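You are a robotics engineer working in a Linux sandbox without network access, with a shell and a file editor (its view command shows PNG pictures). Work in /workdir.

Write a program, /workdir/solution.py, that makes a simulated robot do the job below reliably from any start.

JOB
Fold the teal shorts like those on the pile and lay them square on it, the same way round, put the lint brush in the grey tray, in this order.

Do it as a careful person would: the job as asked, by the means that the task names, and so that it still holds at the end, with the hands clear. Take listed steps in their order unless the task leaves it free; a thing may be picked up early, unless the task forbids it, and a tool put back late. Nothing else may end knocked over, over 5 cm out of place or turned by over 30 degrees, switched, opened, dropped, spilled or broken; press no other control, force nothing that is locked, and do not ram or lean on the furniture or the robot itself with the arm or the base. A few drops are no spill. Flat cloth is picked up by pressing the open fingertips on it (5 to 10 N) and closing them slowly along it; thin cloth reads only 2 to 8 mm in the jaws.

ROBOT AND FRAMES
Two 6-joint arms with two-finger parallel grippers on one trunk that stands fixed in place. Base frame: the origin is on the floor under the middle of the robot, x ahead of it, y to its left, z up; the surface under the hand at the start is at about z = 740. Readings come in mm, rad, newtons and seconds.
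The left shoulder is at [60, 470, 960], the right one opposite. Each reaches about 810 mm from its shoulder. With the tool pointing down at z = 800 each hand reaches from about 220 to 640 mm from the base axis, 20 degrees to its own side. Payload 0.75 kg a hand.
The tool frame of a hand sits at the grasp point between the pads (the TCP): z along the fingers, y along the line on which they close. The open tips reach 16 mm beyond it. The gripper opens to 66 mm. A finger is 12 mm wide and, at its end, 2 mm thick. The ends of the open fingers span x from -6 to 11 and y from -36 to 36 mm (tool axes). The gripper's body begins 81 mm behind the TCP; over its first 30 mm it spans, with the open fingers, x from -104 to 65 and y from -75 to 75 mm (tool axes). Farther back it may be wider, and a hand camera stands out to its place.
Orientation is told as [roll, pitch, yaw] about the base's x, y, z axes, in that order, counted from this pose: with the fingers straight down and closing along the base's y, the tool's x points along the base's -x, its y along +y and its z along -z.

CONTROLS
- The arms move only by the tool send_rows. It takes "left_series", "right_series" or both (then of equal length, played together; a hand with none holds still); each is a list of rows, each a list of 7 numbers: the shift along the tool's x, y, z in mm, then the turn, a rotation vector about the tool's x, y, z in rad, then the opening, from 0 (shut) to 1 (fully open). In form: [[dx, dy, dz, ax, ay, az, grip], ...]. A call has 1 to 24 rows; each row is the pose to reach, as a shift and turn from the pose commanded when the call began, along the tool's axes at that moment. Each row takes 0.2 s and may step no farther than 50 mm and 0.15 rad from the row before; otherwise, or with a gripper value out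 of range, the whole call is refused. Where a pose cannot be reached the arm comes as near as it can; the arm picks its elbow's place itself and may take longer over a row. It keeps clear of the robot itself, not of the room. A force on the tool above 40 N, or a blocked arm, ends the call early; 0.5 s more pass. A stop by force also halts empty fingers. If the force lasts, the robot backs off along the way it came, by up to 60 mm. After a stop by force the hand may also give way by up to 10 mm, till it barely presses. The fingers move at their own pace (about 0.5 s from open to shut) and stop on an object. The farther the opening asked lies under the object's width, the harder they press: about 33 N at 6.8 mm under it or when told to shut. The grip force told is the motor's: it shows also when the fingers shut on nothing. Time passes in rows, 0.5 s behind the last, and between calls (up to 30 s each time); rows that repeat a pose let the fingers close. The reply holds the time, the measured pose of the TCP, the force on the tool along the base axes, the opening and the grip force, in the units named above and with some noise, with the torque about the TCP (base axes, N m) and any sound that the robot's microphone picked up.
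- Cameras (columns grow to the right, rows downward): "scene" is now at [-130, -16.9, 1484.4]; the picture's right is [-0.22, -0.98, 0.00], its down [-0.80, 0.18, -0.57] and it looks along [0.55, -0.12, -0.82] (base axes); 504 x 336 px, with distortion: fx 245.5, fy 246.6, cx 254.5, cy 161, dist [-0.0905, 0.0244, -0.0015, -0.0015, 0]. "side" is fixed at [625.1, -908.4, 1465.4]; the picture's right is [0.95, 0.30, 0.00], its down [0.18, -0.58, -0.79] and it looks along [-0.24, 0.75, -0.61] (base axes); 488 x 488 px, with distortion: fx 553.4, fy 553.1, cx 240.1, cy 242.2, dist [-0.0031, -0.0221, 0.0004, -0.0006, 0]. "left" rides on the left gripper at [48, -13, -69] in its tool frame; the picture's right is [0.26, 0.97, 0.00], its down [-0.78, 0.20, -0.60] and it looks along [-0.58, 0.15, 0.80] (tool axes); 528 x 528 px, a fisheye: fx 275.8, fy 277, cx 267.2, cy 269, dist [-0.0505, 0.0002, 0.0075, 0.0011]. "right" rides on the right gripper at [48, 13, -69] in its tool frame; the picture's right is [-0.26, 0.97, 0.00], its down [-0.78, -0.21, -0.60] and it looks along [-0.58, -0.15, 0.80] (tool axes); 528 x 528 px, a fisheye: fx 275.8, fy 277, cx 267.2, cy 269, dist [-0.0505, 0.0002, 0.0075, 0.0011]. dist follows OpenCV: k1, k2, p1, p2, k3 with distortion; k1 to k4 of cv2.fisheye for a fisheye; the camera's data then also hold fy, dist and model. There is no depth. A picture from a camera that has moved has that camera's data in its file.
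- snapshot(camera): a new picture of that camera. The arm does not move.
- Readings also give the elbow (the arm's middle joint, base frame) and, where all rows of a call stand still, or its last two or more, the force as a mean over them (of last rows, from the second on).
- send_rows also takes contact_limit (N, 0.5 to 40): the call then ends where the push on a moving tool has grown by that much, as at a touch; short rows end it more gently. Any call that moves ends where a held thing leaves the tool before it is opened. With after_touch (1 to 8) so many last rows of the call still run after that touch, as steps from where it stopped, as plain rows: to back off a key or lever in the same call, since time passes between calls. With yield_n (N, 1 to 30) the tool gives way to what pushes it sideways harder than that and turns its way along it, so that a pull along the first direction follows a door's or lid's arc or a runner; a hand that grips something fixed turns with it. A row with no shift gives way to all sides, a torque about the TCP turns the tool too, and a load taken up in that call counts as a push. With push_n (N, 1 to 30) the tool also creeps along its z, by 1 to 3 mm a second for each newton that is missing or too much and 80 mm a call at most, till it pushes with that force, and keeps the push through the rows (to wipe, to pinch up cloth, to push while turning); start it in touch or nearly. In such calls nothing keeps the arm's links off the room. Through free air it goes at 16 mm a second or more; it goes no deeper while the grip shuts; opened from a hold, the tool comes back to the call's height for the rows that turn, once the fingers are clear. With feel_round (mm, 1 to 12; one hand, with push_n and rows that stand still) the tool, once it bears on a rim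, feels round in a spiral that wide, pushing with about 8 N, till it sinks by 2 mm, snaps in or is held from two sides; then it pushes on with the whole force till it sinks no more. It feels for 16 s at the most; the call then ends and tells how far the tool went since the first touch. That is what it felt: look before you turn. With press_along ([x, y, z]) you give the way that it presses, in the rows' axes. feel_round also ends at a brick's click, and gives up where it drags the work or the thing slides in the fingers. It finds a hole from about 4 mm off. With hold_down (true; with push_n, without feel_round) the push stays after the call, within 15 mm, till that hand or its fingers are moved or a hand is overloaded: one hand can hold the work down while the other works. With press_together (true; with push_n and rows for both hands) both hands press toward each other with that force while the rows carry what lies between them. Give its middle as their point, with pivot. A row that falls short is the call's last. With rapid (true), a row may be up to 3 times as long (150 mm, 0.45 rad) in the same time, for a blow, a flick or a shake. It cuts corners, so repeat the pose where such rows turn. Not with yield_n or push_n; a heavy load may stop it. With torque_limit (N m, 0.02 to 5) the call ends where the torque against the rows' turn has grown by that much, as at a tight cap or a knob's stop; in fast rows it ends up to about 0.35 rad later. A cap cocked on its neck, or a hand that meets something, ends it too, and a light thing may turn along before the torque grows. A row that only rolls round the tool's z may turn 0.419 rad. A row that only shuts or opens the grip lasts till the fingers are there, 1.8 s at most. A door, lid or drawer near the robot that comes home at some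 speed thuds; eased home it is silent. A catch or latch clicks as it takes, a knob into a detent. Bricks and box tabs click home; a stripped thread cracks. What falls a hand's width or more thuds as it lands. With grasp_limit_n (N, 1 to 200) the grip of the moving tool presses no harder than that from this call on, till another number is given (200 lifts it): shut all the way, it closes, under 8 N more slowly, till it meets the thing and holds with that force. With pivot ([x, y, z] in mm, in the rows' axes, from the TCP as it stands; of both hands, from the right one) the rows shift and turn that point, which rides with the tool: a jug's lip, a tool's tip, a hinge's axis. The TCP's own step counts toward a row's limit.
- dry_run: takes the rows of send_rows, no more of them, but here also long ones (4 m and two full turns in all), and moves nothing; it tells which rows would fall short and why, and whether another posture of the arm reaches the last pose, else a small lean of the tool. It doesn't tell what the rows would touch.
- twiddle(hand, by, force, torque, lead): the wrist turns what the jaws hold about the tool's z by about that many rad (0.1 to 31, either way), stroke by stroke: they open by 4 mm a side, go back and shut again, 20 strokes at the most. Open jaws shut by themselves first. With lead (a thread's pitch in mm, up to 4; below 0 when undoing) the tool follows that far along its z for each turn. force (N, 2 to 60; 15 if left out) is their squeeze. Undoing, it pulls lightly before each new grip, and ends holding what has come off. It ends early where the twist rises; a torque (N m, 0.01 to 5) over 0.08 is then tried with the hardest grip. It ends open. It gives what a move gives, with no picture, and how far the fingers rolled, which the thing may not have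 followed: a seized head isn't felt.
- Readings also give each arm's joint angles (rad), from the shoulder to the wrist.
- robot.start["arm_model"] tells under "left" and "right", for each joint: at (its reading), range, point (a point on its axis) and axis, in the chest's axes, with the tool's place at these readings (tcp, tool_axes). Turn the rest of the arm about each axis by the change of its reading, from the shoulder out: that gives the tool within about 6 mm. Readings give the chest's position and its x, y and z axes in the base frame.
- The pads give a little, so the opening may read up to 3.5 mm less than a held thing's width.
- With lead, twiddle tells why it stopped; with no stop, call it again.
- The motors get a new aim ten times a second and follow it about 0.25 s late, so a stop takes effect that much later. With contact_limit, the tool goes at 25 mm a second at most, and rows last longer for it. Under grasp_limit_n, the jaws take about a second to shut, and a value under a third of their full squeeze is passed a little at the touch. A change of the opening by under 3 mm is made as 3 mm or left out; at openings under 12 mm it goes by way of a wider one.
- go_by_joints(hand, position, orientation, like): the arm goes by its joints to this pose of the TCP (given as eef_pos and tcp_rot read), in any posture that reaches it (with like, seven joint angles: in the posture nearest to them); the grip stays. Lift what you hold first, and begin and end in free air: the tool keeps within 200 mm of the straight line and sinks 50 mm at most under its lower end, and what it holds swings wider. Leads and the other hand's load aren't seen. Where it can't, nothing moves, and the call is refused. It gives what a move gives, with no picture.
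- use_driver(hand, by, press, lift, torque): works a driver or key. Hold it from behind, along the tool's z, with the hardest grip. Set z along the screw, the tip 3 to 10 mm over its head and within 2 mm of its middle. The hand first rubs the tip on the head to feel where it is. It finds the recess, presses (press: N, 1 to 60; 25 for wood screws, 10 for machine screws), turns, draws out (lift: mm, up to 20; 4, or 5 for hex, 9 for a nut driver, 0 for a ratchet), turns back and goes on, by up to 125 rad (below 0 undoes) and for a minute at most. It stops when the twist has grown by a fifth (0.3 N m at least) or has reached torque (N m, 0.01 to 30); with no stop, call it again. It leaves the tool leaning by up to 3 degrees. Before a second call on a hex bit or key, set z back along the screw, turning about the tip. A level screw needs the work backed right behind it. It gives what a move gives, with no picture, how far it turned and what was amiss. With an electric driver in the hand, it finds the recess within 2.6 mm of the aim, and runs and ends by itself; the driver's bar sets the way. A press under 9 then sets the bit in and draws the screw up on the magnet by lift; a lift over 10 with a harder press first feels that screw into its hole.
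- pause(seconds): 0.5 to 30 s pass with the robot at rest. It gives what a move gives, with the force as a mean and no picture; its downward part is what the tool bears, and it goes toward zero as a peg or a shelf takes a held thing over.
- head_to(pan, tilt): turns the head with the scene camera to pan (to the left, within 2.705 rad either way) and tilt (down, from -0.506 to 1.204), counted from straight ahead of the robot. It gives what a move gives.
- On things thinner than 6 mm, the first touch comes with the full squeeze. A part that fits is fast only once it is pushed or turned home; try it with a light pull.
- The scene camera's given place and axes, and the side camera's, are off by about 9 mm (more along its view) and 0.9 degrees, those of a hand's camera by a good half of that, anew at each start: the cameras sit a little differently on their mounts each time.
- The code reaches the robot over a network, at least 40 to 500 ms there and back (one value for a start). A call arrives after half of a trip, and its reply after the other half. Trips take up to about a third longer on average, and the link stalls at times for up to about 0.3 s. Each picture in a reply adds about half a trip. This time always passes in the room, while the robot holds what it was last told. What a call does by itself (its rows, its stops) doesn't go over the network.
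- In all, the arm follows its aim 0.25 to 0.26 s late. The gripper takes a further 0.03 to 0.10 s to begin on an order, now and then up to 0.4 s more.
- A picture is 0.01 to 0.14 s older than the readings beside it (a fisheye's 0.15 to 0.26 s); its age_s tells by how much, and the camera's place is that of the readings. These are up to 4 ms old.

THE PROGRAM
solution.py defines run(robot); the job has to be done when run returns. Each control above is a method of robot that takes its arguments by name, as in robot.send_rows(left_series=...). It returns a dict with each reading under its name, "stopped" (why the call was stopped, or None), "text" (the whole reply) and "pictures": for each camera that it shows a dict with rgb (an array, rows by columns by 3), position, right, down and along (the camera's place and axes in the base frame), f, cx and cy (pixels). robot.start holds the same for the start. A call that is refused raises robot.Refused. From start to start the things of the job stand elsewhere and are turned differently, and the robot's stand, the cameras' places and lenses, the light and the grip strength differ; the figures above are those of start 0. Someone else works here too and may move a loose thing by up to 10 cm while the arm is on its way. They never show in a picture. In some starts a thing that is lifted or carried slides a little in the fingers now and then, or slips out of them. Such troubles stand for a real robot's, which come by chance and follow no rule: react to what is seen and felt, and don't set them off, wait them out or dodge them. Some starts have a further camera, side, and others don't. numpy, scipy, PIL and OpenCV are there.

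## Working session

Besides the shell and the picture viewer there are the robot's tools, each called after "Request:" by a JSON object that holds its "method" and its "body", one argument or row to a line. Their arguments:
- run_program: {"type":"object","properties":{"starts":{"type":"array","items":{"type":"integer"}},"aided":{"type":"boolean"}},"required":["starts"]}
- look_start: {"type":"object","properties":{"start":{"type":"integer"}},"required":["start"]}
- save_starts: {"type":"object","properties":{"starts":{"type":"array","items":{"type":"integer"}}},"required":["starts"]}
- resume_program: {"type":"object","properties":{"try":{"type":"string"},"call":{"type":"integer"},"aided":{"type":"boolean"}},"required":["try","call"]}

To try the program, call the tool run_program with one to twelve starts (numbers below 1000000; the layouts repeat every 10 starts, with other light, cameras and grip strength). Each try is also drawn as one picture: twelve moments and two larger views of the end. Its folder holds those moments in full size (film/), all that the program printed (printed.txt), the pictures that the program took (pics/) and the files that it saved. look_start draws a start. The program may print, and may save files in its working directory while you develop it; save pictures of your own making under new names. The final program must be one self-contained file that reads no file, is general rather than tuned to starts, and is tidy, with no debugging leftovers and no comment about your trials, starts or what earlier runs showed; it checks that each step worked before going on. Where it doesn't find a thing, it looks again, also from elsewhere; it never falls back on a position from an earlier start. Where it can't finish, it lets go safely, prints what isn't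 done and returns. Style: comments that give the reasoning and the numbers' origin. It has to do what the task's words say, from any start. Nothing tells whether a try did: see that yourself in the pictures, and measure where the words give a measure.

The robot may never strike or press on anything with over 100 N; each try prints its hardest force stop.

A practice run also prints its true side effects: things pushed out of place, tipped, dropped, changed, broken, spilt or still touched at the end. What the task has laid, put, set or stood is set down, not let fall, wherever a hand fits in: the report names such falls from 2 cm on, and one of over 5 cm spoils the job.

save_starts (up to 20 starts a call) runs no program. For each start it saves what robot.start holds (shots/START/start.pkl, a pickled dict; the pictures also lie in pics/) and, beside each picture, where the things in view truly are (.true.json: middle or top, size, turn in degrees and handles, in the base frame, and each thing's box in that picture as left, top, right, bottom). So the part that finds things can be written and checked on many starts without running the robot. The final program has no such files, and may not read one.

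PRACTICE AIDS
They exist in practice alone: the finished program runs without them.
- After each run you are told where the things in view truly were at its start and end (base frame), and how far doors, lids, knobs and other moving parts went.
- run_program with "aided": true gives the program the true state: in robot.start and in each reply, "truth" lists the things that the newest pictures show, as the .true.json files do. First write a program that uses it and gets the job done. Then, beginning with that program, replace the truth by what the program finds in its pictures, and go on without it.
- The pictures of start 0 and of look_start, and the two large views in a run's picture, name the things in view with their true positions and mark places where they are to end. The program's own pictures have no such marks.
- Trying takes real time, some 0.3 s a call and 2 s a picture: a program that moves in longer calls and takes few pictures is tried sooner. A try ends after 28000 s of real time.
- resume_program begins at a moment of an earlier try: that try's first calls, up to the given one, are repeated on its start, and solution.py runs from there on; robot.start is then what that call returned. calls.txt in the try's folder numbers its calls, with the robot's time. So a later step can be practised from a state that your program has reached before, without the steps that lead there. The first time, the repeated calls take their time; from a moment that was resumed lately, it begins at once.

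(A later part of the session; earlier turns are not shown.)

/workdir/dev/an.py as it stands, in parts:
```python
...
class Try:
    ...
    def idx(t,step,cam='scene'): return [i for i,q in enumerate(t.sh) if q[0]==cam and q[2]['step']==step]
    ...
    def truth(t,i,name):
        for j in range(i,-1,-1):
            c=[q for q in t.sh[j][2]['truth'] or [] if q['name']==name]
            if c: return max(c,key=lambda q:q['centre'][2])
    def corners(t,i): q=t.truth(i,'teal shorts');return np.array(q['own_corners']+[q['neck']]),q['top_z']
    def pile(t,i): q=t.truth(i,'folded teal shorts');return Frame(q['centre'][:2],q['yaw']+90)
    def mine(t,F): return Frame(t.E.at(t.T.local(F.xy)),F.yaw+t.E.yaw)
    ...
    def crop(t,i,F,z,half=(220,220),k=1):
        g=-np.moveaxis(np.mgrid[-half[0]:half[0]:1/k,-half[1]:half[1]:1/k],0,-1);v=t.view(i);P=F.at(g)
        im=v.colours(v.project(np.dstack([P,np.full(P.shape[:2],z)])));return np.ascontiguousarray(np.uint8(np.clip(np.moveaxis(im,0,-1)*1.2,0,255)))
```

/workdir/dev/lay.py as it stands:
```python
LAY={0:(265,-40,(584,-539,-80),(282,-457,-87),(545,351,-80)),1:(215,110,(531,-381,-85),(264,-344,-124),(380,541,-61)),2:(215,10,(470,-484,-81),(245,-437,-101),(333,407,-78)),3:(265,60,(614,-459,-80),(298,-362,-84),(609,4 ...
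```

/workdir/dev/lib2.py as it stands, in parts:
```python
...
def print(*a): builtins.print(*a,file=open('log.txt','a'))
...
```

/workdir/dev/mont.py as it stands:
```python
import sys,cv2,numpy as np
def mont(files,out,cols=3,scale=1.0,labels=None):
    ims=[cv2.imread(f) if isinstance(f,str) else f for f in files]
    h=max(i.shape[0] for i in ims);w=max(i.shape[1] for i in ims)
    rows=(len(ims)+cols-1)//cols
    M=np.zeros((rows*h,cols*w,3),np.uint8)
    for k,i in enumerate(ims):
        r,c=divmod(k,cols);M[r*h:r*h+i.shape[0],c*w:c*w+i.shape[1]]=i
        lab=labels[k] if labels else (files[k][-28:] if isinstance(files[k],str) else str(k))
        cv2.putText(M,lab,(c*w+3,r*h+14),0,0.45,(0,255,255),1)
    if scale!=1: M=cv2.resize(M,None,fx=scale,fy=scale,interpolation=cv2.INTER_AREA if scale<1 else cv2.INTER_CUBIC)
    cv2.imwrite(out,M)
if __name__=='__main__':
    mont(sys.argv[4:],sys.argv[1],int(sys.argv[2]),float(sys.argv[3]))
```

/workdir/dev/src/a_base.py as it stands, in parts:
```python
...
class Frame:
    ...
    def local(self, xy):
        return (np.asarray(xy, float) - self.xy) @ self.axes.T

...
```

Request:
{"method": "run_program", "body": {
  "starts": [20,21,22,23,24,25,26,27,28,29],
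  "aided": true
}}

```text
start 20: the program ran to its end; ended at 276 s after 201 calls; force stops 0; side effects: none; picture: runs/016_start20/film.png
truly, at the start (base frame, mm): teal shorts middle [503.0, -40.0, 743.0], its own corners (two of the hem, then the upper outer ends) [[265.0, 277.0, 746.0], [265.0, -357.0, 746.0], [744.0, -239.0, 747.0], [744.0, 154.0, 751.0]], the middle of its top edge [745.0, -40.0, 742.0], 100% lying open; lint brush middle [282.0, -457.0, 751.0], turned -87.0 degrees; spare tray top [545.0, 351.0, 744.0], turned -80.0 degrees; grey tray middle [545.0, 351.0, 754.0], turned -80.0 degrees
truly, at the end (base frame, mm): teal shorts middle [546.0, -508.0, 781.0], its own corners (two of the hem, then the upper outer ends) [[590.0, -649.0, 773.0], [671.0, -662.0, 773.0], [717.0, -523.0, 775.0], [698.0, -521.0, 801.0]], the middle of its top edge [660.0, -336.0, 782.0], 33% lying open; lint brush middle [549.0, 362.0, 755.0], turned -177.0 degrees; spare tray top [545.0, 366.0, 744.0], turned -86.0 degrees; flow valve middle [110.0, 740.0, 761.0], turned 0.0 degrees; flow valve middle [60.0, 740.0, 761.0], turned 0.0 degrees; folded teal shorts middle [574.0, -530.0, 764.0], turned -77.0 degrees; valve block middle [60.0, 740.0, 747.0], turned 0.0 degrees; folded teal shorts middle [568.0, -528.0, 748.0], turned -80.0 degrees; flow valve middle [10.0, 740.0, 761.0], turned 0.0 degrees; red cartridge middle [120.0, 890.0, 781.0], turned 0.0 degrees; grey tray middle [545.0, 366.0, 754.0], turned -86.0 degrees; blue cartridge middle [70.0, 890.0, 781.0], turned 0.0 degrees

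start 21: the program ran to its end; ended at 331 s after 190 calls; force stops 0; side effects: none; picture: runs/016_start21/film.png
truly, at the start (base frame, mm): teal shorts middle [453.0, 110.0, 743.0], its own corners (two of the hem, then the upper outer ends) [[215.0, 427.0, 746.0], [215.0, -207.0, 746.0], [694.0, -89.0, 747.0], [694.0, 304.0, 751.0]], the middle of its top edge [695.0, 110.0, 742.0], 100% lying open; lint brush middle [264.0, -344.0, 751.0], turned -124.0 degrees; spare tray top [380.0, 541.0, 744.0], turned -61.0 degrees; grey tray middle [380.0, 541.0, 754.0], turned -61.0 degrees
truly, at the end (base frame, mm): teal shorts middle [519.0, -390.0, 781.0], its own corners (two of the hem, then the upper outer ends) [[605.0, -539.0, 773.0], [630.0, -544.0, 779.0], [684.0, -424.0, 774.0], [674.0, -415.0, 796.0]], the middle of its top edge [643.0, -231.0, 783.0], 31% lying open; lint brush middle [389.0, 536.0, 755.0], turned -152.0 degrees; spare tray top [380.0, 540.0, 744.0], turned -61.0 degrees; grey tray middle [380.0, 540.0, 754.0], turned -61.0 degrees; folded teal shorts middle [541.0, -405.0, 764.0], turned -78.0 degrees; folded teal shorts middle [534.0, -401.0, 748.0], turned -80.0 degrees

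start 22: the program ran to its end; ended at 402 s after 250 calls; force stops 1, the hardest at 43 N; side effects: none; picture: runs/016_start22/film.png
truly, at the start (base frame, mm): teal shorts middle [453.0, 10.0, 743.0], its own corners (two of the hem, then the upper outer ends) [[215.0, 327.0, 746.0], [215.0, -307.0, 746.0], [694.0, -189.0, 747.0], [694.0, 204.0, 751.0]], the middle of its top edge [695.0, 10.0, 742.0], 100% lying open; lint brush middle [245.0, -437.0, 751.0], turned -101.0 degrees; spare tray top [333.0, 407.0, 744.0], turned -78.0 degrees; grey tray middle [333.0, 407.0, 754.0], turned -78.0 degrees; folded teal shorts middle [469.0, -484.0, 764.0], turned -81.0 degrees; folded teal shorts middle [462.0, -480.0, 748.0], turned -84.0 degrees
truly, at the end (base frame, mm): teal shorts middle [438.0, -472.0, 781.0], its own corners (two of the hem, then the upper outer ends) [[475.0, -579.0, 773.0], [500.0, -647.0, 768.0], [595.0, -550.0, 778.0], [596.0, -490.0, 789.0]], the middle of its top edge [586.0, -352.0, 774.0], 32% lying open; lint brush middle [358.0, 381.0, 755.0], turned -168.0 degrees; spare tray top [332.0, 399.0, 744.0], turned -78.0 degrees; grey tray middle [332.0, 399.0, 754.0], turned -78.0 degrees; folded teal shorts middle [484.0, -486.0, 764.0], turned -78.0 degrees; folded teal shorts middle [478.0, -484.0, 748.0], turned -81.0 degrees; flow valve middle [60.0, 790.0, 761.0], turned 0.0 degrees; flow valve middle [10.0, 790.0, 761.0], turned 0.0 degrees; valve block middle [10.0, 790.0, 747.0], turned 0.0 degrees

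start 23: the program ran to its end; ended at 280 s after 188 calls; force stops 0; side effects: none; picture: runs/016_start23/film.png
truly, at the start (base frame, mm): teal shorts middle [503.0, 60.0, 743.0], its own corners (two of the hem, then the upper outer ends) [[265.0, 377.0, 746.0], [265.0, -257.0, 746.0], [745.0, -138.0, 747.0], [744.0, 255.0, 751.0]], the middle of its top edge [745.0, 60.0, 742.0], 100% lying open; lint brush middle [298.0, -362.0, 751.0], turned -84.0 degrees; spare tray top [609.0, 457.0, 744.0], turned -57.0 degrees; grey tray middle [609.0, 457.0, 754.0], turned -57.0 degrees
truly, at the end (base frame, mm): teal shorts middle [571.0, -437.0, 781.0], its own corners (two of the hem, then the upper outer ends) [[615.0, -600.0, 778.0], [697.0, -579.0, 777.0], [739.0, -464.0, 777.0], [738.0, -444.0, 789.0]], the middle of its top edge [693.0, -272.0, 778.0], 32% lying open; lint brush middle [612.0, 462.0, 755.0], turned -145.0 degrees; spare tray top [609.0, 457.0, 744.0], turned -57.0 degrees; folded teal shorts middle [599.0, -458.0, 764.0], turned -77.0 degrees; folded teal shorts middle [592.0, -453.0, 748.0], turned -80.0 degrees; valve block middle [60.0, 840.0, 747.0], turned 0.0 degrees; grey tray middle [609.0, 457.0, 754.0], turned -57.0 degrees

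start 24: the program ran to its end; ended at 293 s after 197 calls; force stops 1, the hardest at 59 N; side effects: spare pile was pushed out of place; picture: runs/016_start24/film.png
truly, at the start (base frame, mm): teal shorts middle [453.0, 110.0, 743.0], its own corners (two of the hem, then the upper outer ends) [[215.0, 427.0, 746.0], [215.0, -207.0, 746.0], [694.0, -89.0, 747.0], [694.0, 304.0, 751.0]], the middle of its top edge [695.0, 110.0, 742.0], 100% lying open; lint brush middle [282.0, -419.0, 751.0], turned -90.0 degrees; spare tray top [467.0, 529.0, 744.0], turned -90.0 degrees; grey tray middle [467.0, 529.0, 754.0], turned -90.0 degrees; folded teal shorts middle [569.0, -413.0, 764.0], turned -80.0 degrees; folded teal shorts middle [562.0, -409.0, 748.0], turned -83.0 degrees
truly, at the end (base frame, mm): teal shorts middle [488.0, -407.0, 781.0], its own corners (two of the hem, then the upper outer ends) [[586.0, -553.0, 773.0], [618.0, -537.0, 780.0], [654.0, -400.0, 774.0], [650.0, -422.0, 785.0]], the middle of its top edge [591.0, -235.0, 795.0], 33% lying open; lint brush middle [471.0, 525.0, 755.0], turned -180.0 degrees; spare tray top [467.0, 529.0, 744.0], turned -90.0 degrees; grey tray middle [467.0, 529.0, 754.0], turned -90.0 degrees; folded teal shorts middle [512.0, -427.0, 764.0], turned -72.0 degrees; folded teal shorts middle [506.0, -424.0, 748.0], turned -75.0 degrees
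Not done: the shorts are not on the pile (stopped in row 8 (right hand): the force on the tool passed its limit at 59 N (the readings are from after the stop); the commanded pose is now the measured one).

start 25: the program ran to its end; ended at 513 s after 338 calls; force stops 1, the hardest at 53 N; side effects: spare pile was pushed out of place; lint brush was let fall 4 cm into its place; picture: runs/016_start25/film.png
truly, at the start (base frame, mm): teal shorts middle [503.0, 60.0, 743.0], its own corners (two of the hem, then the upper outer ends) [[265.0, 377.0, 746.0], [265.0, -257.0, 746.0], [744.0, -139.0, 747.0], [744.0, 254.0, 751.0]], the middle of its top edge [745.0, 60.0, 742.0], 100% lying open; lint brush middle [354.0, -441.0, 751.0], turned -128.0 degrees; spare tray top [560.0, 508.0, 744.0], turned -60.0 degrees
truly, at the end (base frame, mm): teal shorts middle [541.0, -366.0, 781.0], its own corners (two of the hem, then the upper outer ends) [[626.0, -522.0, 773.0], [664.0, -516.0, 774.0], [706.0, -390.0, 774.0], [702.0, -376.0, 790.0]], the middle of its top edge [655.0, -198.0, 781.0], 32% lying open; lint brush middle [517.0, 631.0, 755.0], turned -154.0 degrees; spare tray top [516.0, 624.0, 744.0], turned -60.0 degrees; grey tray middle [516.0, 624.0, 754.0], turned -60.0 degrees; valve block middle [60.0, 840.0, 747.0], turned 0.0 degrees; folded teal shorts middle [562.0, -385.0, 764.0], turned -75.0 degrees; folded teal shorts middle [555.0, -380.0, 748.0], turned -79.0 degrees
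Not done: the shorts are not on the pile (stopped in row 13 (right hand): the force on the tool passed its limit at 53 N (the readings are from after the stop); the commanded pose is now the measured one).
Not done: the brush is not in the tray (the brush does not come to lie in the tray).

start 26: the program ran to its end; ended at 220 s after 165 calls; force stops 1, the hardest at 40 N; side effects: none; picture: runs/016_start26/film.png
truly, at the start (base frame, mm): teal shorts middle [453.0, 60.0, 743.0], its own corners (two of the hem, then the upper outer ends) [[215.0, 377.0, 746.0], [215.0, -257.0, 746.0], [694.0, -139.0, 747.0], [694.0, 254.0, 751.0]], the middle of its top edge [695.0, 60.0, 742.0], 100% lying open; lint brush middle [250.0, -435.0, 751.0], turned -86.0 degrees; spare tray top [540.0, 489.0, 744.0], turned -68.0 degrees; folded teal shorts middle [500.0, -438.0, 764.0], turned -95.0 degrees; folded teal shorts middle [494.0, -432.0, 748.0], turned -98.0 degrees
truly, at the end (base frame, mm): teal shorts middle [440.0, -429.0, 781.0], its own corners (two of the hem, then the upper outer ends) [[509.0, -595.0, 773.0], [546.0, -585.0, 776.0], [596.0, -480.0, 775.0], [595.0, -469.0, 789.0]], the middle of its top edge [580.0, -284.0, 785.0], 32% lying open; lint brush middle [198.0, -494.0, 751.0], turned -76.0 degrees; spare tray top [540.0, 489.0, 744.0], turned -68.0 degrees; folded teal shorts middle [461.0, -452.0, 764.0], turned -87.0 degrees; folded teal shorts middle [455.0, -448.0, 748.0], turned -90.0 degrees; grey tray middle [540.0, 489.0, 754.0], turned -68.0 degrees
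Not done: the shorts are not on the pile (stopped in row 3 (right hand): the force on the tool passed its limit at 40 N (the readings are from after the stop); the commanded pose is now the measured one).
Not done: the brush is not in the tray (cannot see the brush).

start 27: the program ran to its end; ended at 368 s after 215 calls; force stops 0; side effects: none; picture: runs/016_start27/film.png
truly, at the start (base frame, mm): teal shorts middle [503.0, 110.0, 743.0], its own corners (two of the hem, then the upper outer ends) [[265.0, 427.0, 746.0], [265.0, -207.0, 746.0], [744.0, -89.0, 747.0], [744.0, 304.0, 751.0]], the middle of its top edge [745.0, 110.0, 742.0], 100% lying open; lint brush middle [387.0, -326.0, 751.0], turned -112.0 degrees; spare tray top [441.0, 556.0, 744.0], turned -104.0 degrees; grey tray middle [441.0, 556.0, 754.0], turned -104.0 degrees
truly, at the end (base frame, mm): teal shorts middle [599.0, -389.0, 781.0], its own corners (two of the hem, then the upper outer ends) [[663.0, -552.0, 781.0], [700.0, -546.0, 779.0], [761.0, -411.0, 774.0], [762.0, -424.0, 784.0]], the middle of its top edge [729.0, -231.0, 785.0], 32% lying open; lint brush middle [446.0, 549.0, 755.0], turned 166.0 degrees; spare tray top [441.0, 556.0, 744.0], turned -104.0 degrees; grey tray middle [441.0, 556.0, 754.0], turned -104.0 degrees; flow valve middle [110.0, 890.0, 761.0], turned 0.0 degrees

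start 28: the program ran to its end; ended at 288 s after 201 calls; force stops 1, the hardest at 46 N; side effects: spare pile was pushed out of place; picture: runs/016_start28/film.png
truly, at the start (base frame, mm): teal shorts middle [453.0, 110.0, 743.0], its own corners (two of the hem, then the upper outer ends) [[215.0, 427.0, 746.0], [215.0, -207.0, 746.0], [694.0, -89.0, 747.0], [694.0, 304.0, 751.0]], the middle of its top edge [695.0, 110.0, 742.0], 100% lying open; lint brush middle [285.0, -400.0, 751.0], turned -69.0 degrees; spare tray top [408.0, 530.0, 744.0], turned -116.0 degrees; folded teal shorts middle [576.0, -376.0, 764.0], turned -99.0 degrees; folded teal shorts middle [571.0, -370.0, 748.0], turned -101.0 degrees
truly, at the end (base frame, mm): teal shorts middle [456.0, -327.0, 781.0], its own corners (two of the hem, then the upper outer ends) [[484.0, -499.0, 773.0], [527.0, -499.0, 778.0], [607.0, -401.0, 775.0], [607.0, -388.0, 792.0]], the middle of its top edge [619.0, -203.0, 781.0], 31% lying open; lint brush middle [411.0, 523.0, 755.0], turned 153.0 degrees; spare tray top [408.0, 530.0, 744.0], turned -116.0 degrees; grey tray middle [408.0, 530.0, 754.0], turned -116.0 degrees; folded teal shorts middle [480.0, -355.0, 764.0], turned -93.0 degrees; folded teal shorts middle [475.0, -350.0, 748.0], turned -96.0 degrees
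Not done: the shorts are not on the pile (stopped in row 7 (right hand): the force on the tool passed its limit at 46 N (the readings are from after the stop); the commanded pose is now the measured one).

start 29: the program ran to its end; ended at 334 s after 201 calls; force stops 1, the hardest at 49 N; side effects: none; picture: runs/016_start29/film.png
truly, at the start (base frame, mm): teal shorts middle [453.0, 10.0, 743.0], its own corners (two of the hem, then the upper outer ends) [[215.0, 327.0, 746.0], [215.0, -307.0, 746.0], [695.0, -188.0, 747.0], [694.0, 205.0, 751.0]], the middle of its top edge [695.0, 10.0, 742.0], 100% lying open; lint brush middle [284.0, -496.0, 751.0], turned -77.0 degrees; spare tray top [376.0, 450.0, 744.0], turned -90.0 degrees; folded teal shorts middle [572.0, -498.0, 764.0], turned -78.0 degrees; folded teal shorts middle [565.0, -493.0, 748.0], turned -80.0 degrees; grey tray middle [376.0, 450.0, 754.0], turned -90.0 degrees
truly, at the end (base frame, mm): teal shorts middle [535.0, -479.0, 781.0], its own corners (two of the hem, then the upper outer ends) [[629.0, -621.0, 773.0], [661.0, -620.0, 777.0], [702.0, -503.0, 775.0], [697.0, -488.0, 793.0]], the middle of its top edge [647.0, -312.0, 780.0], 31% lying open; lint brush middle [383.0, 446.0, 755.0], turned 180.0 degrees; spare tray top [376.0, 450.0, 744.0], turned -90.0 degrees; grey tray middle [376.0, 450.0, 754.0], turned -90.0 degrees; folded teal shorts middle [560.0, -495.0, 764.0], turned -74.0 degrees; folded teal shorts middle [554.0, -492.0, 748.0], turned -76.0 degrees; flow valve middle [60.0, 790.0, 761.0], turned 0.0 degrees
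```

```bash
cd /workdir; sh='s/ \+/ /g;s/SH .*top[0-9]*//;s/T([^)]*)//g'; for s in 22 24 25 26 28 29; do echo "== $s"; grep -B5 -m1 'passed its limit' runs/016_start$s/log.txt | sed "$sh" | cut -c1-135; done
cd dev; cat > ev.py <<'E'
from an import *
run=sys.argv[1];ims=[];lab=[]
for d in sorted(glob.glob(f'/workdir/runs/{run}_start*'),key=lambda d:int(d.split('start')[1])):
    s=int(d.split('start')[1]);t=Try(run,s);I=t.idx('lay_on_pile')+[0];n=len(t.sh)-1
    C,top=t.corners(n);P=t.pile(n);L=P.local(C[:,:2]);c=P.local(t.truth(n,'teal shorts')['centre'][:2])
    print(s,'Lh,Rh,Rw,Lw,neck',' '.join(f'({a:.0f},{b:.0f})' for a,b in L),'c',c,'top',top)
    i=n if t.sh[n][0]=='right' else t.idx('')[-1]
    im=t.crop(i,t.mine(P),790,(190,190),1)[...,::-1].copy()
    cv2.rectangle(im,(190-158,190-139),(190+158,190+139),(0,0,255),1);ims.append(im);lab.append(str(s))
mont(ims,'/tmp/a.png',4,.85,lab)
E
python3 ev.py 016
```

```text
== 22
< find_brush F(358,380,-167.6)
 [383.8] l 2 [338.7 375.8 871.1] e [ 0.5 -0.1 -3.9] F [ 7.5 -2. -2.1] w 49.8 0.0 
 [385.0] l 2 [339. 375.3 821.4] e [ 0.9 -0.7 6.4] F [ 2.2 -0.9 3.4] w 49.8 0.0 
< find_brush F(358,380,-167.5)
 [388.0] l 2 [338.5 375. 776.1] e [-0.4 -0.9 1.1] F [ 1.8 -0.3 3.5] w 49.8 0.0 
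 [389.6] l 3 [345.4 364.4 764.3] e [ 6.5 -11.5 19.3] F [-0.4 -1.3 4. ] w 49.8 0.3 stopped in row 3 (left hand): the force on the tool p
== 24
< find_pile F(509,-439,17.1)
> push_pile F(509,-439,17.1) F(568,-422,9.9) [-149. 29.7] [1 0]
 [217.1] r 8 [ 340.2 -460.6 784.9] e [15.3 4. 6.9] F [1.6 0.1 3.2] w 64.5 0.0 
 [218.4] r 3 [ 333.8 -457.3 750.4] e [4.2 5.8 2.4] F [ 0.9 -0.7 0.7] w 64.5 0.1 
 [219.4] r 2 [ 328.9 -463.6 746.6] e [-0.8 -0.4 -1.4] F [-0.2 -0.1 -0.6] w 64.5 0.1 
 [221.6] r 9 [ 363.4 -454.8 742.2] e [-52.7 -36.5 -5.8] F [ 0.6 -0.3 8.6] w 64.5 0.1 stopped in row 8 (right hand): the force on the to
== 25
 #39  B(285,-537,751,-88,t0) P(497,-396,18)  P(489,-392,15)
< find_pile F(512,-397,18.2)
> push_pile F(512,-397,18.2) F(643,-417,12.6) [-149. 84.2] [1 0]
 [217.7] r 9 [ 322.8 -365.6 788.1] e [12.2 9.1 10.1] F [2. 1. 3.2] w 65.9 0.1 
 [218.9] r 3 [ 314.8 -372.2 746. ] e [-0.6 1. -2. ] F [ 1. -1.4 2.5] w 65.9 0.0 
 [222.2] r 15 [ 413.1 -364.4 743.4] e [-66.2 2.7 -4.6] F [ 1.3 -0.8 5.8] w 65.9 0.1 stopped in row 13 (right hand): the force on the to
== 26
> push_pile F(469,-447,3.3) F(507,-446,-1.8) [-149. 37.9] [1 0]
 [181.1] r 8 [ 296.9 -421.9 780. ] e [14.2 -2.7 2. ] F [2.3 0. 2.7] w 64.4 0.0 
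 [182.2] r 3 [ 290.6 -421.1 756.7] e [ 2.9 -2.2 8.7] F [ 0.2 -0.8 -0.3] w 64.4 0.1 
 [183.9] r 2 [ 292.6 -419.3 751.5] e [ 4.9 -0.4 3.5] F [ 0.6 -4.1 11.7] w 64.1 0.1 
 [185.1] r 2 [ 293.8 -419. 751.5] e [ 6.1 -0.1 3.5] F [ 1.8 -5.2 15.6] w 64.1 0.1 
 [186.2] r 7 [ 288.7 -419.7 743.3] e [-70.9 -15.7 -4.7] F [-0.2 -2.4 4.1] w 64.1 0.1 stopped in row 3 (right hand): the force on the to
== 28
 #41  B(283,-402,751,-70,t0)  P(472,-356,-4) P(467,-351,-6)
< find_pile F(476,-358,-5.2)
> push_pile F(476,-358,-5.2) F(576,-380,-8.3) [-149. 25.] [1 0]
 [213.0] r 10 [ 303.7 -311.2 787. ] e [9. 5.5 9. ] F [1.1 0.7 3. ] w 66.0 0.1 
 [214.2] r 3 [ 300.6 -315.8 748.6] e [1. 1.4 0.6] F [0.7 0.6 3.3] w 66.0 0.0 
 [216.1] r 12 [ 335.6 -322.2 745.1] e [-96.3 11.1 -2.9] F [-3.1 -2.2 9.5] w 65.3 0.1 stopped in row 7 (right hand): the force on the to
== 29
> carry_brush right F(283,-492,-75.8) F(340,0,180.0) 740.0
 [248.7] r 14 [ 289.2 -516.1 884.3] e [ 0.9 -5.1 9.3] F [0.3 0.5 2.8] w 50.0 0.1 
 [249.9] r 2 [ 288.6 -512.2 817.3] e [ 0.3 -1.2 2.3] F [ 1. -1.9 2.9] w 50.0 0.1 
< find_brush F(279,-492,-77.6)
 [252.8] r 2 [ 283.5 -509.8 776. ] e [0.6 1.5 1. ] F [1.7 0.5 4.5] w 50.0 0.0 
 [254.5] r 3 [ 292.1 -512.1 758. ] e [ 9.2 -0.8 13. ] F [-0.6 -0.3 2.4] w 50.2 0.4 stopped in row 3 (right hand): the force on the tool
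20 Lh,Rh,Rw,Lw,neck (-11,-120) (65,-150) (141,-25) (123,-19) (127,170) c [-22.  28.] top 811.0
21 Lh,Rh,Rw,Lw,neck (35,-144) (58,-154) (136,-48) (128,-37) (136,149) c [-18.  19.] top 808.0
22 Lh,Rh,Rw,Lw,neck (-28,-89) (-18,-161) (95,-86) (109,-27) (128,110) c [-42.  23.] top 808.0
23 Lh,Rh,Rw,Lw,neck (-16,-142) (68,-140) (135,-37) (139,-18) (133,160) c [-23.  27.] top 808.0
24 Lh,Rh,Rw,Lw,neck (31,-143) (67,-137) (143,-18) (133,-38) (134,158) c [-17.  26.] top 802.0
25 Lh,Rh,Rw,Lw,neck (26,-149) (65,-153) (138,-42) (138,-28) (138,157) c [-15.  24.] top 802.0
26 Lh,Rh,Rw,Lw,neck (40,-145) (78,-137) (133,-35) (133,-24) (128,162) c [-20.  24.] top 801.0
27 Lh,Rh,Rw,Lw,neck (22,-142) (59,-140) (136,-14) (136,-27) (127,169) c [-22.  28.] top 805.0
28 Lh,Rh,Rw,Lw,neck (12,-144) (54,-141) (129,-39) (129,-26) (131,159) c [-25.  27.] top 805.0
29 Lh,Rh,Rw,Lw,neck (32,-140) (63,-148) (134,-47) (134,-31) (134,152) c [-20.  22.] top 806.0
```

View /tmp/a.png

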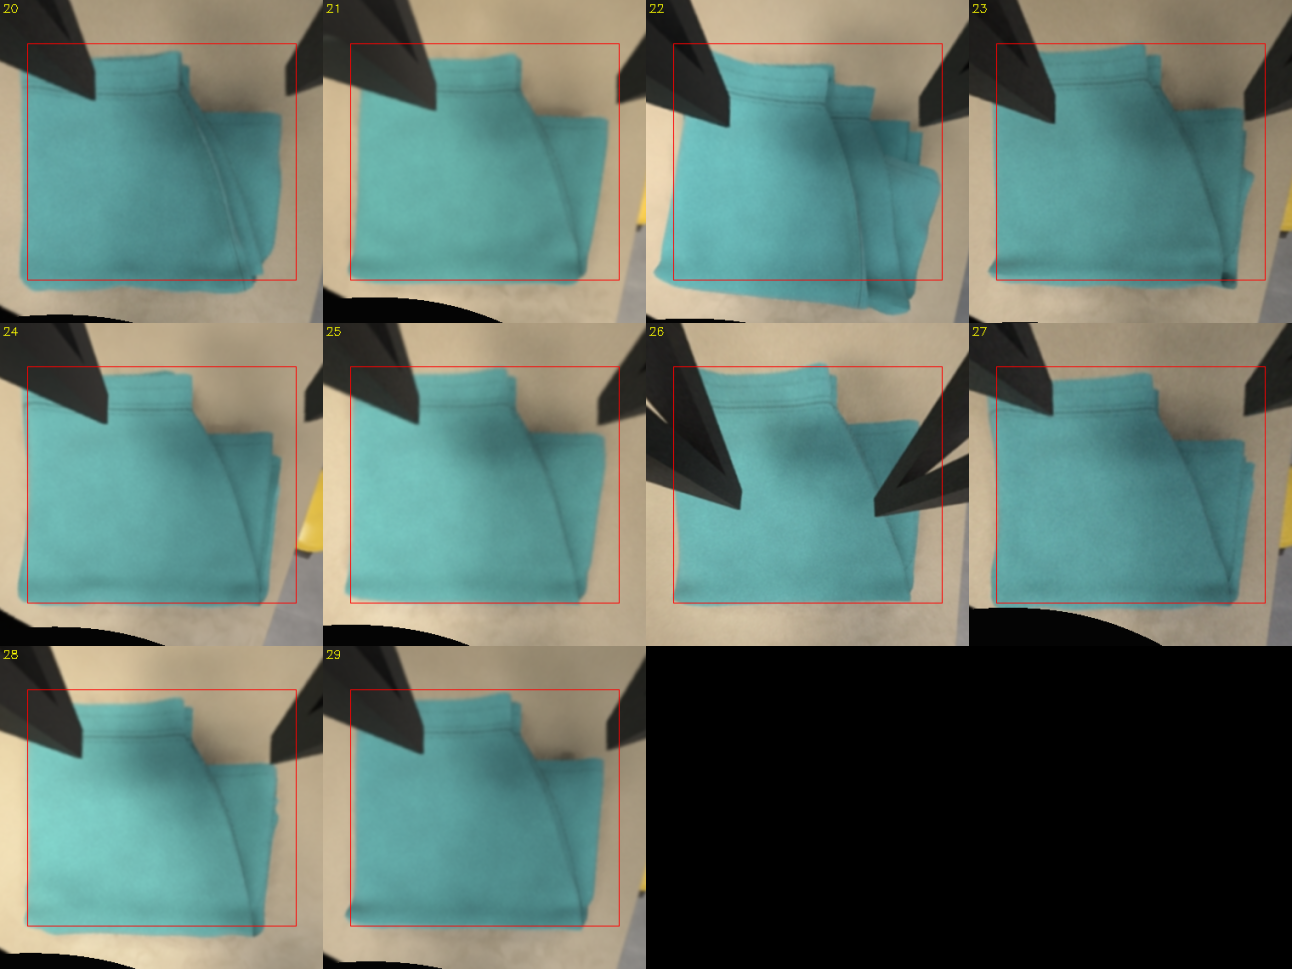

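```bash
cd /workdir; sh='s/ \+/ /g;s/SH .*top[0-9]*//;s/P([^)]*)//g'; for s in 20 21 22 23 27 29; do awk '/^> push_pile/{d=$(NF-1) $NF;n=0;f=1} f&&/\] r/{a[++n]=$0} /^< push_pile/{f=0;print d, a[n-3]; print "   ", a[n-2]}' runs/016_start$s/log.txt | sed "$sh" | sed 's/ F .*//;s/\[[0-9.]*\] r//' | paste - - ; done; for s in 22 25; do echo == $s; sed -n '/> put_brush_in_tray/,$p' runs/016_start$s/log.txt | sed "$sh" | grep -vE '^ \[.* w (50|49|51|36|35|66|65|64)\.[0-9] [0-9.]* $|^< carry|let_go' | cut -c1-120 | head -42; done
```

```text
0-1]  3 [380.7 -57.4 748.4] e [0.5 0.3 0.4]	  18 [ 460.8 -229.6 740.9] e [-7.9 9.6 -7.1]
0-1]  3 [ 445.8 -215.1 748.2] e [1.2 0.6 0.2]	  17 [ 543.8 -368. 742.9] e [-6.2 5. -5.1]
[10]  2 [ 382.9 -583.5 746.7] e [ 0.6 0.3 -1.3]	  6 [ 434.2 -561. 748.6] e [-0.8 -4.2 0.6]
0-1]  2 [436. -11.5 748.1] e [ 2.1 -1.8 0.1]	  18 [ 489.3 -187.2 742.1] e [-11.2 12.8 -5.9]
0-1]  3 [ 527. -159.4 749.1] e [ 3.3 -0.3 1.1]	  8 [ 552.4 -230. 745.6] e [-6.3 8.2 -2.4]
0-1]  2 [376.6 -6.8 747.5] e [ 1.4 1.2 -0.5]	  18 [ 417.5 -199.2 739.9] e [-8.5 2.8 -8.1]
0-1]  3 [ 432.9 -177.7 747.7] e [ 1. -2.4 -0.3]	  13 [ 474.7 -312.3 739.8] e [-5.3 4.4 -8.2]
0-1]  2 [380. -42.6 744.5] e [-0.4 -0.4 -3.5]	  18 [ 484.1 -208.6 740.8] e [-7. 6. -7.2]
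0-1]  3 [ 415.8 -208.4 747.7] e [ 2.9 -2.5 -0.3]	  13 [ 505.7 -292.8 743. ] e [-8. 11.8 -5. ]
[10]  3 [ 372.4 -441.9 747.1] e [ 2.5 0.9 -0.9]	  8 [ 445. -417.7 743.3] e [-9.5 -4.5 -4.7]
0-1]  2 [332.8 -11.7 747.6] e [-0.1 1. -0.4]	  19 [ 437.3 -190.8 741.9] e [-3.1 10.6 -6.1]
[10]  3 [ 299.2 -324.1 747.2] e [-3.5 -1. -0.8]	  16 [ 480. -337.9 744.7] e [-3.5 -0. -3.3]
0-1]  2 [ 619.2 -174.5 752.2] e [2.8 2.1 4.2]	  6 [ 616.4 -182.4 751.3] e [-20.9 48.8 3.3]
[01]  2 [ 644.1 -617. 748.3] e [ 1.9 -3.2 0.3]	  5 [ 630.6 -573.8 744.8] e [-0.1 -3. -3.2]
[01]  3 [ 639. -616. 747.8] e [ 0.2 -2.8 -0.2]	  5 [ 632.1 -570.3 746.6] e [ 4. 0.8 -1.4]
0-1]  3 [372.9 -62.3 748. ] e [ 2. -2.6 0. ]	  18 [ 444.8 -215.5 741.8] e [-16.6 24.7 -6.2]
0-1]  3 [ 424.9 -217.2 747.6] e [-0.1 -1.1 -0.4]	  13 [ 504.9 -326. 744.3] e [-6.4 7.6 -3.7]
[10]  3 [ 358.7 -499.7 747.5] e [-0.2 0.3 -0.5]	  6 [ 406.7 -481.5 745. ] e [-6.5 -3.2 -3. ]
== 22
> put_brush_in_tray 
< find_brush F(254,-439,-100.3)
< find_tray F(340,397,12.1)
> carry_brush right F(254,-439,-100.3) F(340,0,180.0) 740.0
< find_brush F(253,-438,-100.4)
 [324.7] r 1 [ 250.9 -458. 745.2] e [ 0.1 -0. -0.4] F [ 2.1 -1. 8. ] w 19.4 32.9 
 [326.1] r 3 [ 241.6 -457.6 790. ] e [-7.9 0. -5. ] F [-1.5 -0.7 -5.7] w 19.4 32.8 
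 [327.3] r 2 [ 249.3 -457.4 794.9] e [-0.2 0.2 -0.1] F [-1.6 0.7 -5.8] w 19.4 32.9 
 [332.9] r 24 [320.7 3. 794.9] e [ 0.7 3. -0.1] F [-6.6 -9.4 0.7] w 19.4 33.0 
 [334.1] r 2 [321.8 0.3 794.8] e [ 1.8 0.3 -0.2] F [-5.7 -8.5 0. ] w 19.4 33.2 
 [335.9] r 5 [322.2 2.2 750. ] e [2.2 2.2 5. ] F [1.3 2.5 3.2] w 19.4 33.4 
 [337.1] r 2 [321.4 0.9 746.5] e [1.4 0.9 1.5] F [2.7 3.9 5.6] w 19.4 33.5 
 [343.7] r 16 [ 290.3 -598.8 1005.9] e [ 0.3 -11.3 -4.1] F [-5.1 2.5 -4.6] w 63.5 0.0 
 #48  B(335,-4,751,-180,t0) T(333,407,12)  
< find_brush F(340,-6,-179.5)
< find_tray F(340,397,12.2)
> carry_brush left F(340,-6,-179.5) F(340,397,-167.8) 744.0
< find_brush F(339,-8,-179.0)
 [355.5] l 1 [317.4 -7.9 744.2] e [-0.3 -0. -0.3] F [ 0.5 -0.6 3.7] w 19.0 33.2 
 [356.9] l 3 [313. -0.9 773.7] e [ -5.8 7.4 -21.3] F [-0.4 -0.5 -5.7] w 19.0 32.8 
 [358.1] l 2 [318.8 -7.4 795.5] e [-0.1 0.9 0.5] F [-0.9 0. -5.8] w 19.0 33.0 
 [363.2] l 21 [320.6 383.9 798.8] e [-0. -8.9 3.8] F [ 6.6 -1.9 -3.6] w 19.0 33.1 
 #51  B(341,391,803,-169,t2) T(333,407,12)  
< find_tray F(373,404,11.8)
 [365.5] l 2 [348.9 401.4 796.1] e [-4.2 1.7 1.1] F [-6.5 0.8 -0.9] w 19.0 32.8 
 [366.7] l 2 [353.7 400.7 795.1] e [0.5 1. 0.1] F [-7. 1.2 1.9] w 19.0 33.1 
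 [368.5] l 5 [361.2 398.6 759. ] e [ 8. -1.1 10. ] F [-4.4 2.9 26.2] w 19.4 33.2 
 [369.7] l 2 [362.6 398.3 754.4] e [ 9.5 -1.4 5.4] F [-2.6 1.2 36.2] w 19.4 32.6 
 [370.9] l 2 [361. 398.5 750.5] e [ 7.8 -1.2 1.5] F [ 5.1 -0.8 27.4] w 19.4 32.7 
 #52  B(361,386,767,-169,t8) T(328,401,12)  
< find_brush F(383,388,-165.0)
 #53  B(360,385,767,-169,t8) T(328,401,12)  
< find_tray F(334,391,12.1)
> carry_brush left F(383,388,-165.0) F(334,391,-167.9) 744.0
< find_brush F(358,380,-167.6)
< find_brush F(358,380,-167.5)
 [389.6] l 3 [345.4 364.4 764.3] e [ 6.5 -11.5 19.3] F [-0.4 -1.3 4. ] w 49.8 0.3 stopped in row 3 (left hand): the forc
! carry_brush Stopped('stopped in row 3 (left hand): the force on the tool passed its limit at 43 N (the readings are fr
 [390.6] r 1 [ 291.7 -600.7 1007.5] e [ 0.1 -0. 0. ] F [-0.3 1.1 0.5] w 63.5 0.1 
 [393.2] l 9 [ 284.8 587.6 1006.8] e [-5.2 0.1 -3.2] F [-2.5 -1.9 -4.1] w 63.8 0.1 
 [393.2] r 9 [ 288.4 -586.7 1008.3] e [-1.6 0.8 -1.7] F [-6. 2. -4.4] w 63.5 0.0 
 [394.4] l 2 [ 288.7 588.7 1012.4] e [-1.3 1.2 2.4] F [-4.6 -2.3 -4.1] w 63.8 0.1 
== 25
> put_brush_in_tray 
 #40  B(285,-537,751,-88,t0) T(560,508,30)  
< find_brush F(298,-538,-87.1)
< find_tray F(565,499,29.9)
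> carry_brush right F(298,-538,-87.1) F(340,0,180.0) 740.0
< find_brush F(295,-539,-87.0)
 [236.8] r 1 [ 296.2 -560. 744.6] e [-0.3 0.2 -0.6] F [0.4 0.1 5.1] w 19.2 27.2 
 [238.2] r 3 [ 288. -557.4 788.3] e [-8.3 1.8 -6.7] F [-1.2 0. -6.8] w 19.2 26.7 
 [239.3] r 2 [ 295.5 -559. 795.4] e [-0.7 0.2 0.4] F [-0.9 1. -7.2] w 19.2 26.9 
 [244.9] r 24 [319.5 -72.4 790.9] e [ 3. 7.4 -4.2] F [-5.4 -7.5 0.9] w 19.2 27.6 
 [246.4] r 4 [322.2 8.8 792.6] e [ 2.2 8.8 -2.4] F [ -6. -11. 0.3] w 19.2 26.7 
 [247.5] r 2 [319.7 1.1 794.9] e [-0.3 1.1 -0.1] F [ -6.1 -10.9 1.3] w 19.2 27.2 
 [249.3] r 5 [322.4 2.7 748. ] e [2.4 2.7 3. ] F [-0.2 0. 1.5] w 19.2 27.2 
 [250.4] r 2 [321.2 0.6 743.7] e [ 1.2 0.6 -1.3] F [4.1 6.5 3.8] w 19.2 26.8 
 #43  B(337,-1,751,-179,t0) T(560,508,30)  
< find_brush F(344,0,-179.5)
< find_tray F(565,499,29.9)
> carry_brush left F(344,0,-179.5) F(565,499,-150.1) 744.0
< find_brush F(343,-1,-179.9)
 [270.2] l 1 [322.4 -1.9 743. ] e [ 0.3 -0.7 -0.1] F [-3.2 4.6 1.7] w 19.2 27.2 
 [271.5] l 3 [320.4 5.4 778.3] e [ -2.8 6.5 -16.7] F [ 0.1 -0.7 -6. ] w 19.2 27.0 
 [272.6] l 2 [323.9 -0.8 795.4] e [0.7 0.3 0.4] F [-0.3 -0.3 -4.6] w 19.2 26.7 
 [278.1] l 24 [521.7 430.3 798.6] e [-1.2 -4.4 3.5] F [-8.8 0.3 0.3] w 19.2 26.9 
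 [279.4] l 3 [546.3 484.4 796.2] e [-1.6 -4.7 1.2] F [-8.8 0.2 1.8] w 19.2 26.9 
 #46  B(563,493,782,-151,t20) T(542,564,30)  
< find_tray F(546,555,30.3)
 [282.0] l 4 [532. 541.6 794.9] e [ 3.2 -3.2 -0.1] F [4.8 0. 0.6] w 19.2 26.9 
 [283.1] l 2 [527.1 543.6 794.9] e [-1.7 -1.3 -0.1] F [-2.3 -1.3 -0.5] w 19.2 27.4 
 [284.8] l 5 [531. 546.3 754.9] e [2.3 1.5 5.9] F [1.1 0.1 6.9] w 19.2 26.8 
 [285.9] l 2 [531.4 546.4 754.7] e [2.6 1.6 5.7] F [-1.8 -0.8 13.5] w 19.2 27.5 
 [287.1] l 2 [531.8 546.6 754. ] e [3. 1.8 5. ] F [ 0.1 0.5 18.6] w 19.2 26.5 
 #47  B(552,557,751,-150,t0) T(516,631,29)  
< find_brush F(554,547,-149.3)
< find_tray F(521,617,27.2)
> carry_brush left F(554,547,-149.3) F(521,617,-152.8) 744.0
< find_brush F(554,559,-150.2)
 [304.5] l 1 [535.6 550.6 742.1] e [ 0. -0.2 0.2] F [-0.9 -0.6 -0.1] w 19.2 27.5 
 [305.8] l 3 [532.9 549.4 787.1] e [-3.8 -0.1 -7.9] F [ 1.5 0.3 -5.6] w 19.2 27.0 
 [306.9] l 2 [535.8 549.8 793.8] e [-0.9 0.3 -1.2] F [ 0.2 1.2 -6.5] w 19.2 26.5 
 [308.4] l 4 [506.7 606.8 799.4] e [ 3.1 -1.1 4.4] F [11. 3.1 -4.6] w 19.2 27.0 
 #50  B(523,613,809,-153,t1) T(513,636,28)  
< find_tray None
```

```bash
cd /workdir; sh='s/ \+/ /g;s/SH .*top[0-9]*//;s/P([^)]*)//g'; sed -n '/> put_brush_in_tray/,$p' runs/016_start25/log.txt | sed "$sh" | sed -n '/#50/,$p' | grep -E '^[<>!]|#|stopped' | grep -vE '^< carry|let_go' | cut -c1-120; echo; sed -n '/> put_brush_in_tray/,$p' runs/016_start29/log.txt | sed "$sh" | grep -E '^[<>!]|#|stopped' | cut -c1-120 | head -12; grep -E '^< calib' runs/016_start29/log.txt; echo; sed -n '/> fold_lengthwise/,/> slide_shorts/p' runs/016_start22/log.txt | sed 's/ \+/ /g;s/P([^)]*)//g;s/B([^)]*)//g' | grep -E '^[<>!]|#|stopped' | cut -c1-140;  grep -A3 '> lay_on_pile' runs/016_start22/log.txt | head -1
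```

```text
 #50  B(523,613,809,-153,t1) T(513,636,28)  
< find_tray None
 #51  B(519,611,755,-153,t0) T(515,632,28)  
< find_brush F(526,604,-150.9)
< find_tray None
< find_tray None
< find_tray F(817,-724,-0.1)
> carry_brush left F(526,604,-150.9) F(340,0,180.0) 740.0
< find_brush F(525,616,-152.2)
 #56  B(328,2,751,179,t0) T(516,626,30)  
< find_brush F(336,4,178.4)
< find_tray F(521,614,29.3)
> carry_brush left F(336,4,178.4) F(521,614,209.3) 744.0
< find_brush F(334,3,177.1)
 #59  B(515,605,795,-151,t5) T(516,626,30)  
< find_tray None
 #60  B(524,614,755,-151,t0) T(516,626,30)  
< find_brush F(529,608,-150.1)
< find_tray None
< find_tray None
< find_tray F(817,-725,-0.2)
> carry_brush left F(529,608,-150.1) F(340,0,180.0) 740.0
< find_brush F(530,619,-150.1)
 #65  B(326,2,751,-180,t0) T(512,629,29)  
< find_brush F(333,2,-178.6)
< find_tray F(517,617,28.3)
> carry_brush left F(333,2,-178.6) F(517,617,-151.7) 744.0
< find_brush F(332,2,179.3)
 #68  B(514,610,796,-151,t5) T(512,629,29)  
< find_tray F(517,617,28.4)
 #69  B(518,616,755,-152,t0) T(512,629,29)  
< find_brush F(524,609,-151.1)
< find_tray None
< find_tray None
< find_tray F(817,-725,-0.3)
> carry_brush left F(524,609,-151.1) F(340,0,180.0) 740.0
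< find_brush F(527,619,-150.1)
 [500.1] l 3 [505.1 602.8 790.2] e [ -6.8 -4.7 -13.5] F [-3.6 -1.2 0.4] w 35.9 0.1 stopped in row 3 (left hand): the hel
! carry_brush Stopped('stopped in row 3 (left hand): the held thing left the tool; the commanded pose is now the measure
! put_brush_in_tray GiveUp('the brush does not come to lie in the tray')
 #74  B(517,631,755,-154,t0) T(516,624,30)  
< find_pile F(576,-387,14.9)

> put_brush_in_tray 
< find_brush F(283,-492,-75.8)
< find_tray F(366,448,0.7)
> carry_brush right F(283,-492,-75.8) F(340,0,180.0) 740.0
< find_brush F(279,-492,-77.6)
 [254.5] r 3 [ 292.1 -512.1 758. ] e [ 9.2 -0.8 13. ] F [-0.6 -0.3 2.4] w 50.2 0.4 stopped in row 3 (right hand): the fo
! carry_brush Stopped('stopped in row 3 (right hand): the force on the tool passed its limit at 49 N (the readings are f
> let_go 
< let_go None
 #47  B(295,-424,751,-76,t0) T(376,450,0)  
< find_brush F(294,-420,-75.4)
< find_tray F(366,448,0.8)
< calibrate F(689,14,0.1)

> fold_lengthwise F(703,7,0.0) F(340,397,11.8)
> take_hem_corner F(703,7,0.0) F(340,397,11.8)
> drag right F(703,7,0.0) F(703,-31,0.0) (-270.0,-240.0) 742.5 90.0
< drag None
 #13 SH [[213,292,745],[216,-344,742],[693,-220,745],[683,174,750]] n[689,-21,742] top757  T(333,407,12)  
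< fit_right_half F(697,-26,0.6)
> pinch 
< pinch None
 #14 SH [[225,374,817],[164,-262,743],[629,-163,745],[662,216,750]] n[644,31,742] top827  T(333,407,12)  
< fit_right_half F(647,37,-2.3)
< take_hem_corner (F(647,37,-2.3),294.7)
 #15 SH [[181,-3,839],[164,-262,743],[629,-163,745],[643,62,753]] n[644,35,742] top849    T(333,407,12)
< fit_right_half F(646,39,-1.8)
> take_side_seam F(646,39,-1.8) -42.9
< take_side_seam None
 #17 SH [[181,-4,839],[164,-262,743],[629,-163,745],[643,62,753]] n[644,35,742] top849  T(333,407,12)
 #18 SH [[174,-149,836],[164,-262,742],[629,-163,745],[628,-125,755]] n[643,35,743] top846   
< fit_fold [ 4.6 14.4]
 #19 SH [[174,-149,836],[163,-262,742],[629,-163,745],[628,-125,755]] n[643,36,743] top846   
< fit_fold [ 4.5 13.1]
 #20 SH [[174,-149,836],[163,-262,742],[630,-163,745],[629,-126,755]] n[642,36,744] top846   
< fit_fold [ 3.8 11.7]
< fold_lengthwise None
 #22 SH [[182,-135,758],[162,-262,742],[630,-163,745],[629,-126,755]] n[642,36,743] top773  T(333,407,12)  
< fit_right_half F(655,42,-2.0)
< fit_fold [1.1 6.7]
< find_pile F(477,-487,8.6)
< find_tray F(340,397,12.1)
< find_brush F(254,-440,-99.7)
< plan_meeting (F(430,-200,10.0),F(655,292,0.0))
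> slide_shorts F(655,42,-2.0) F(655,292,0.0)
> lay_on_pile  F(654,282,-0.5) [-1.8 11.7] F(427,-200,11.9)
```

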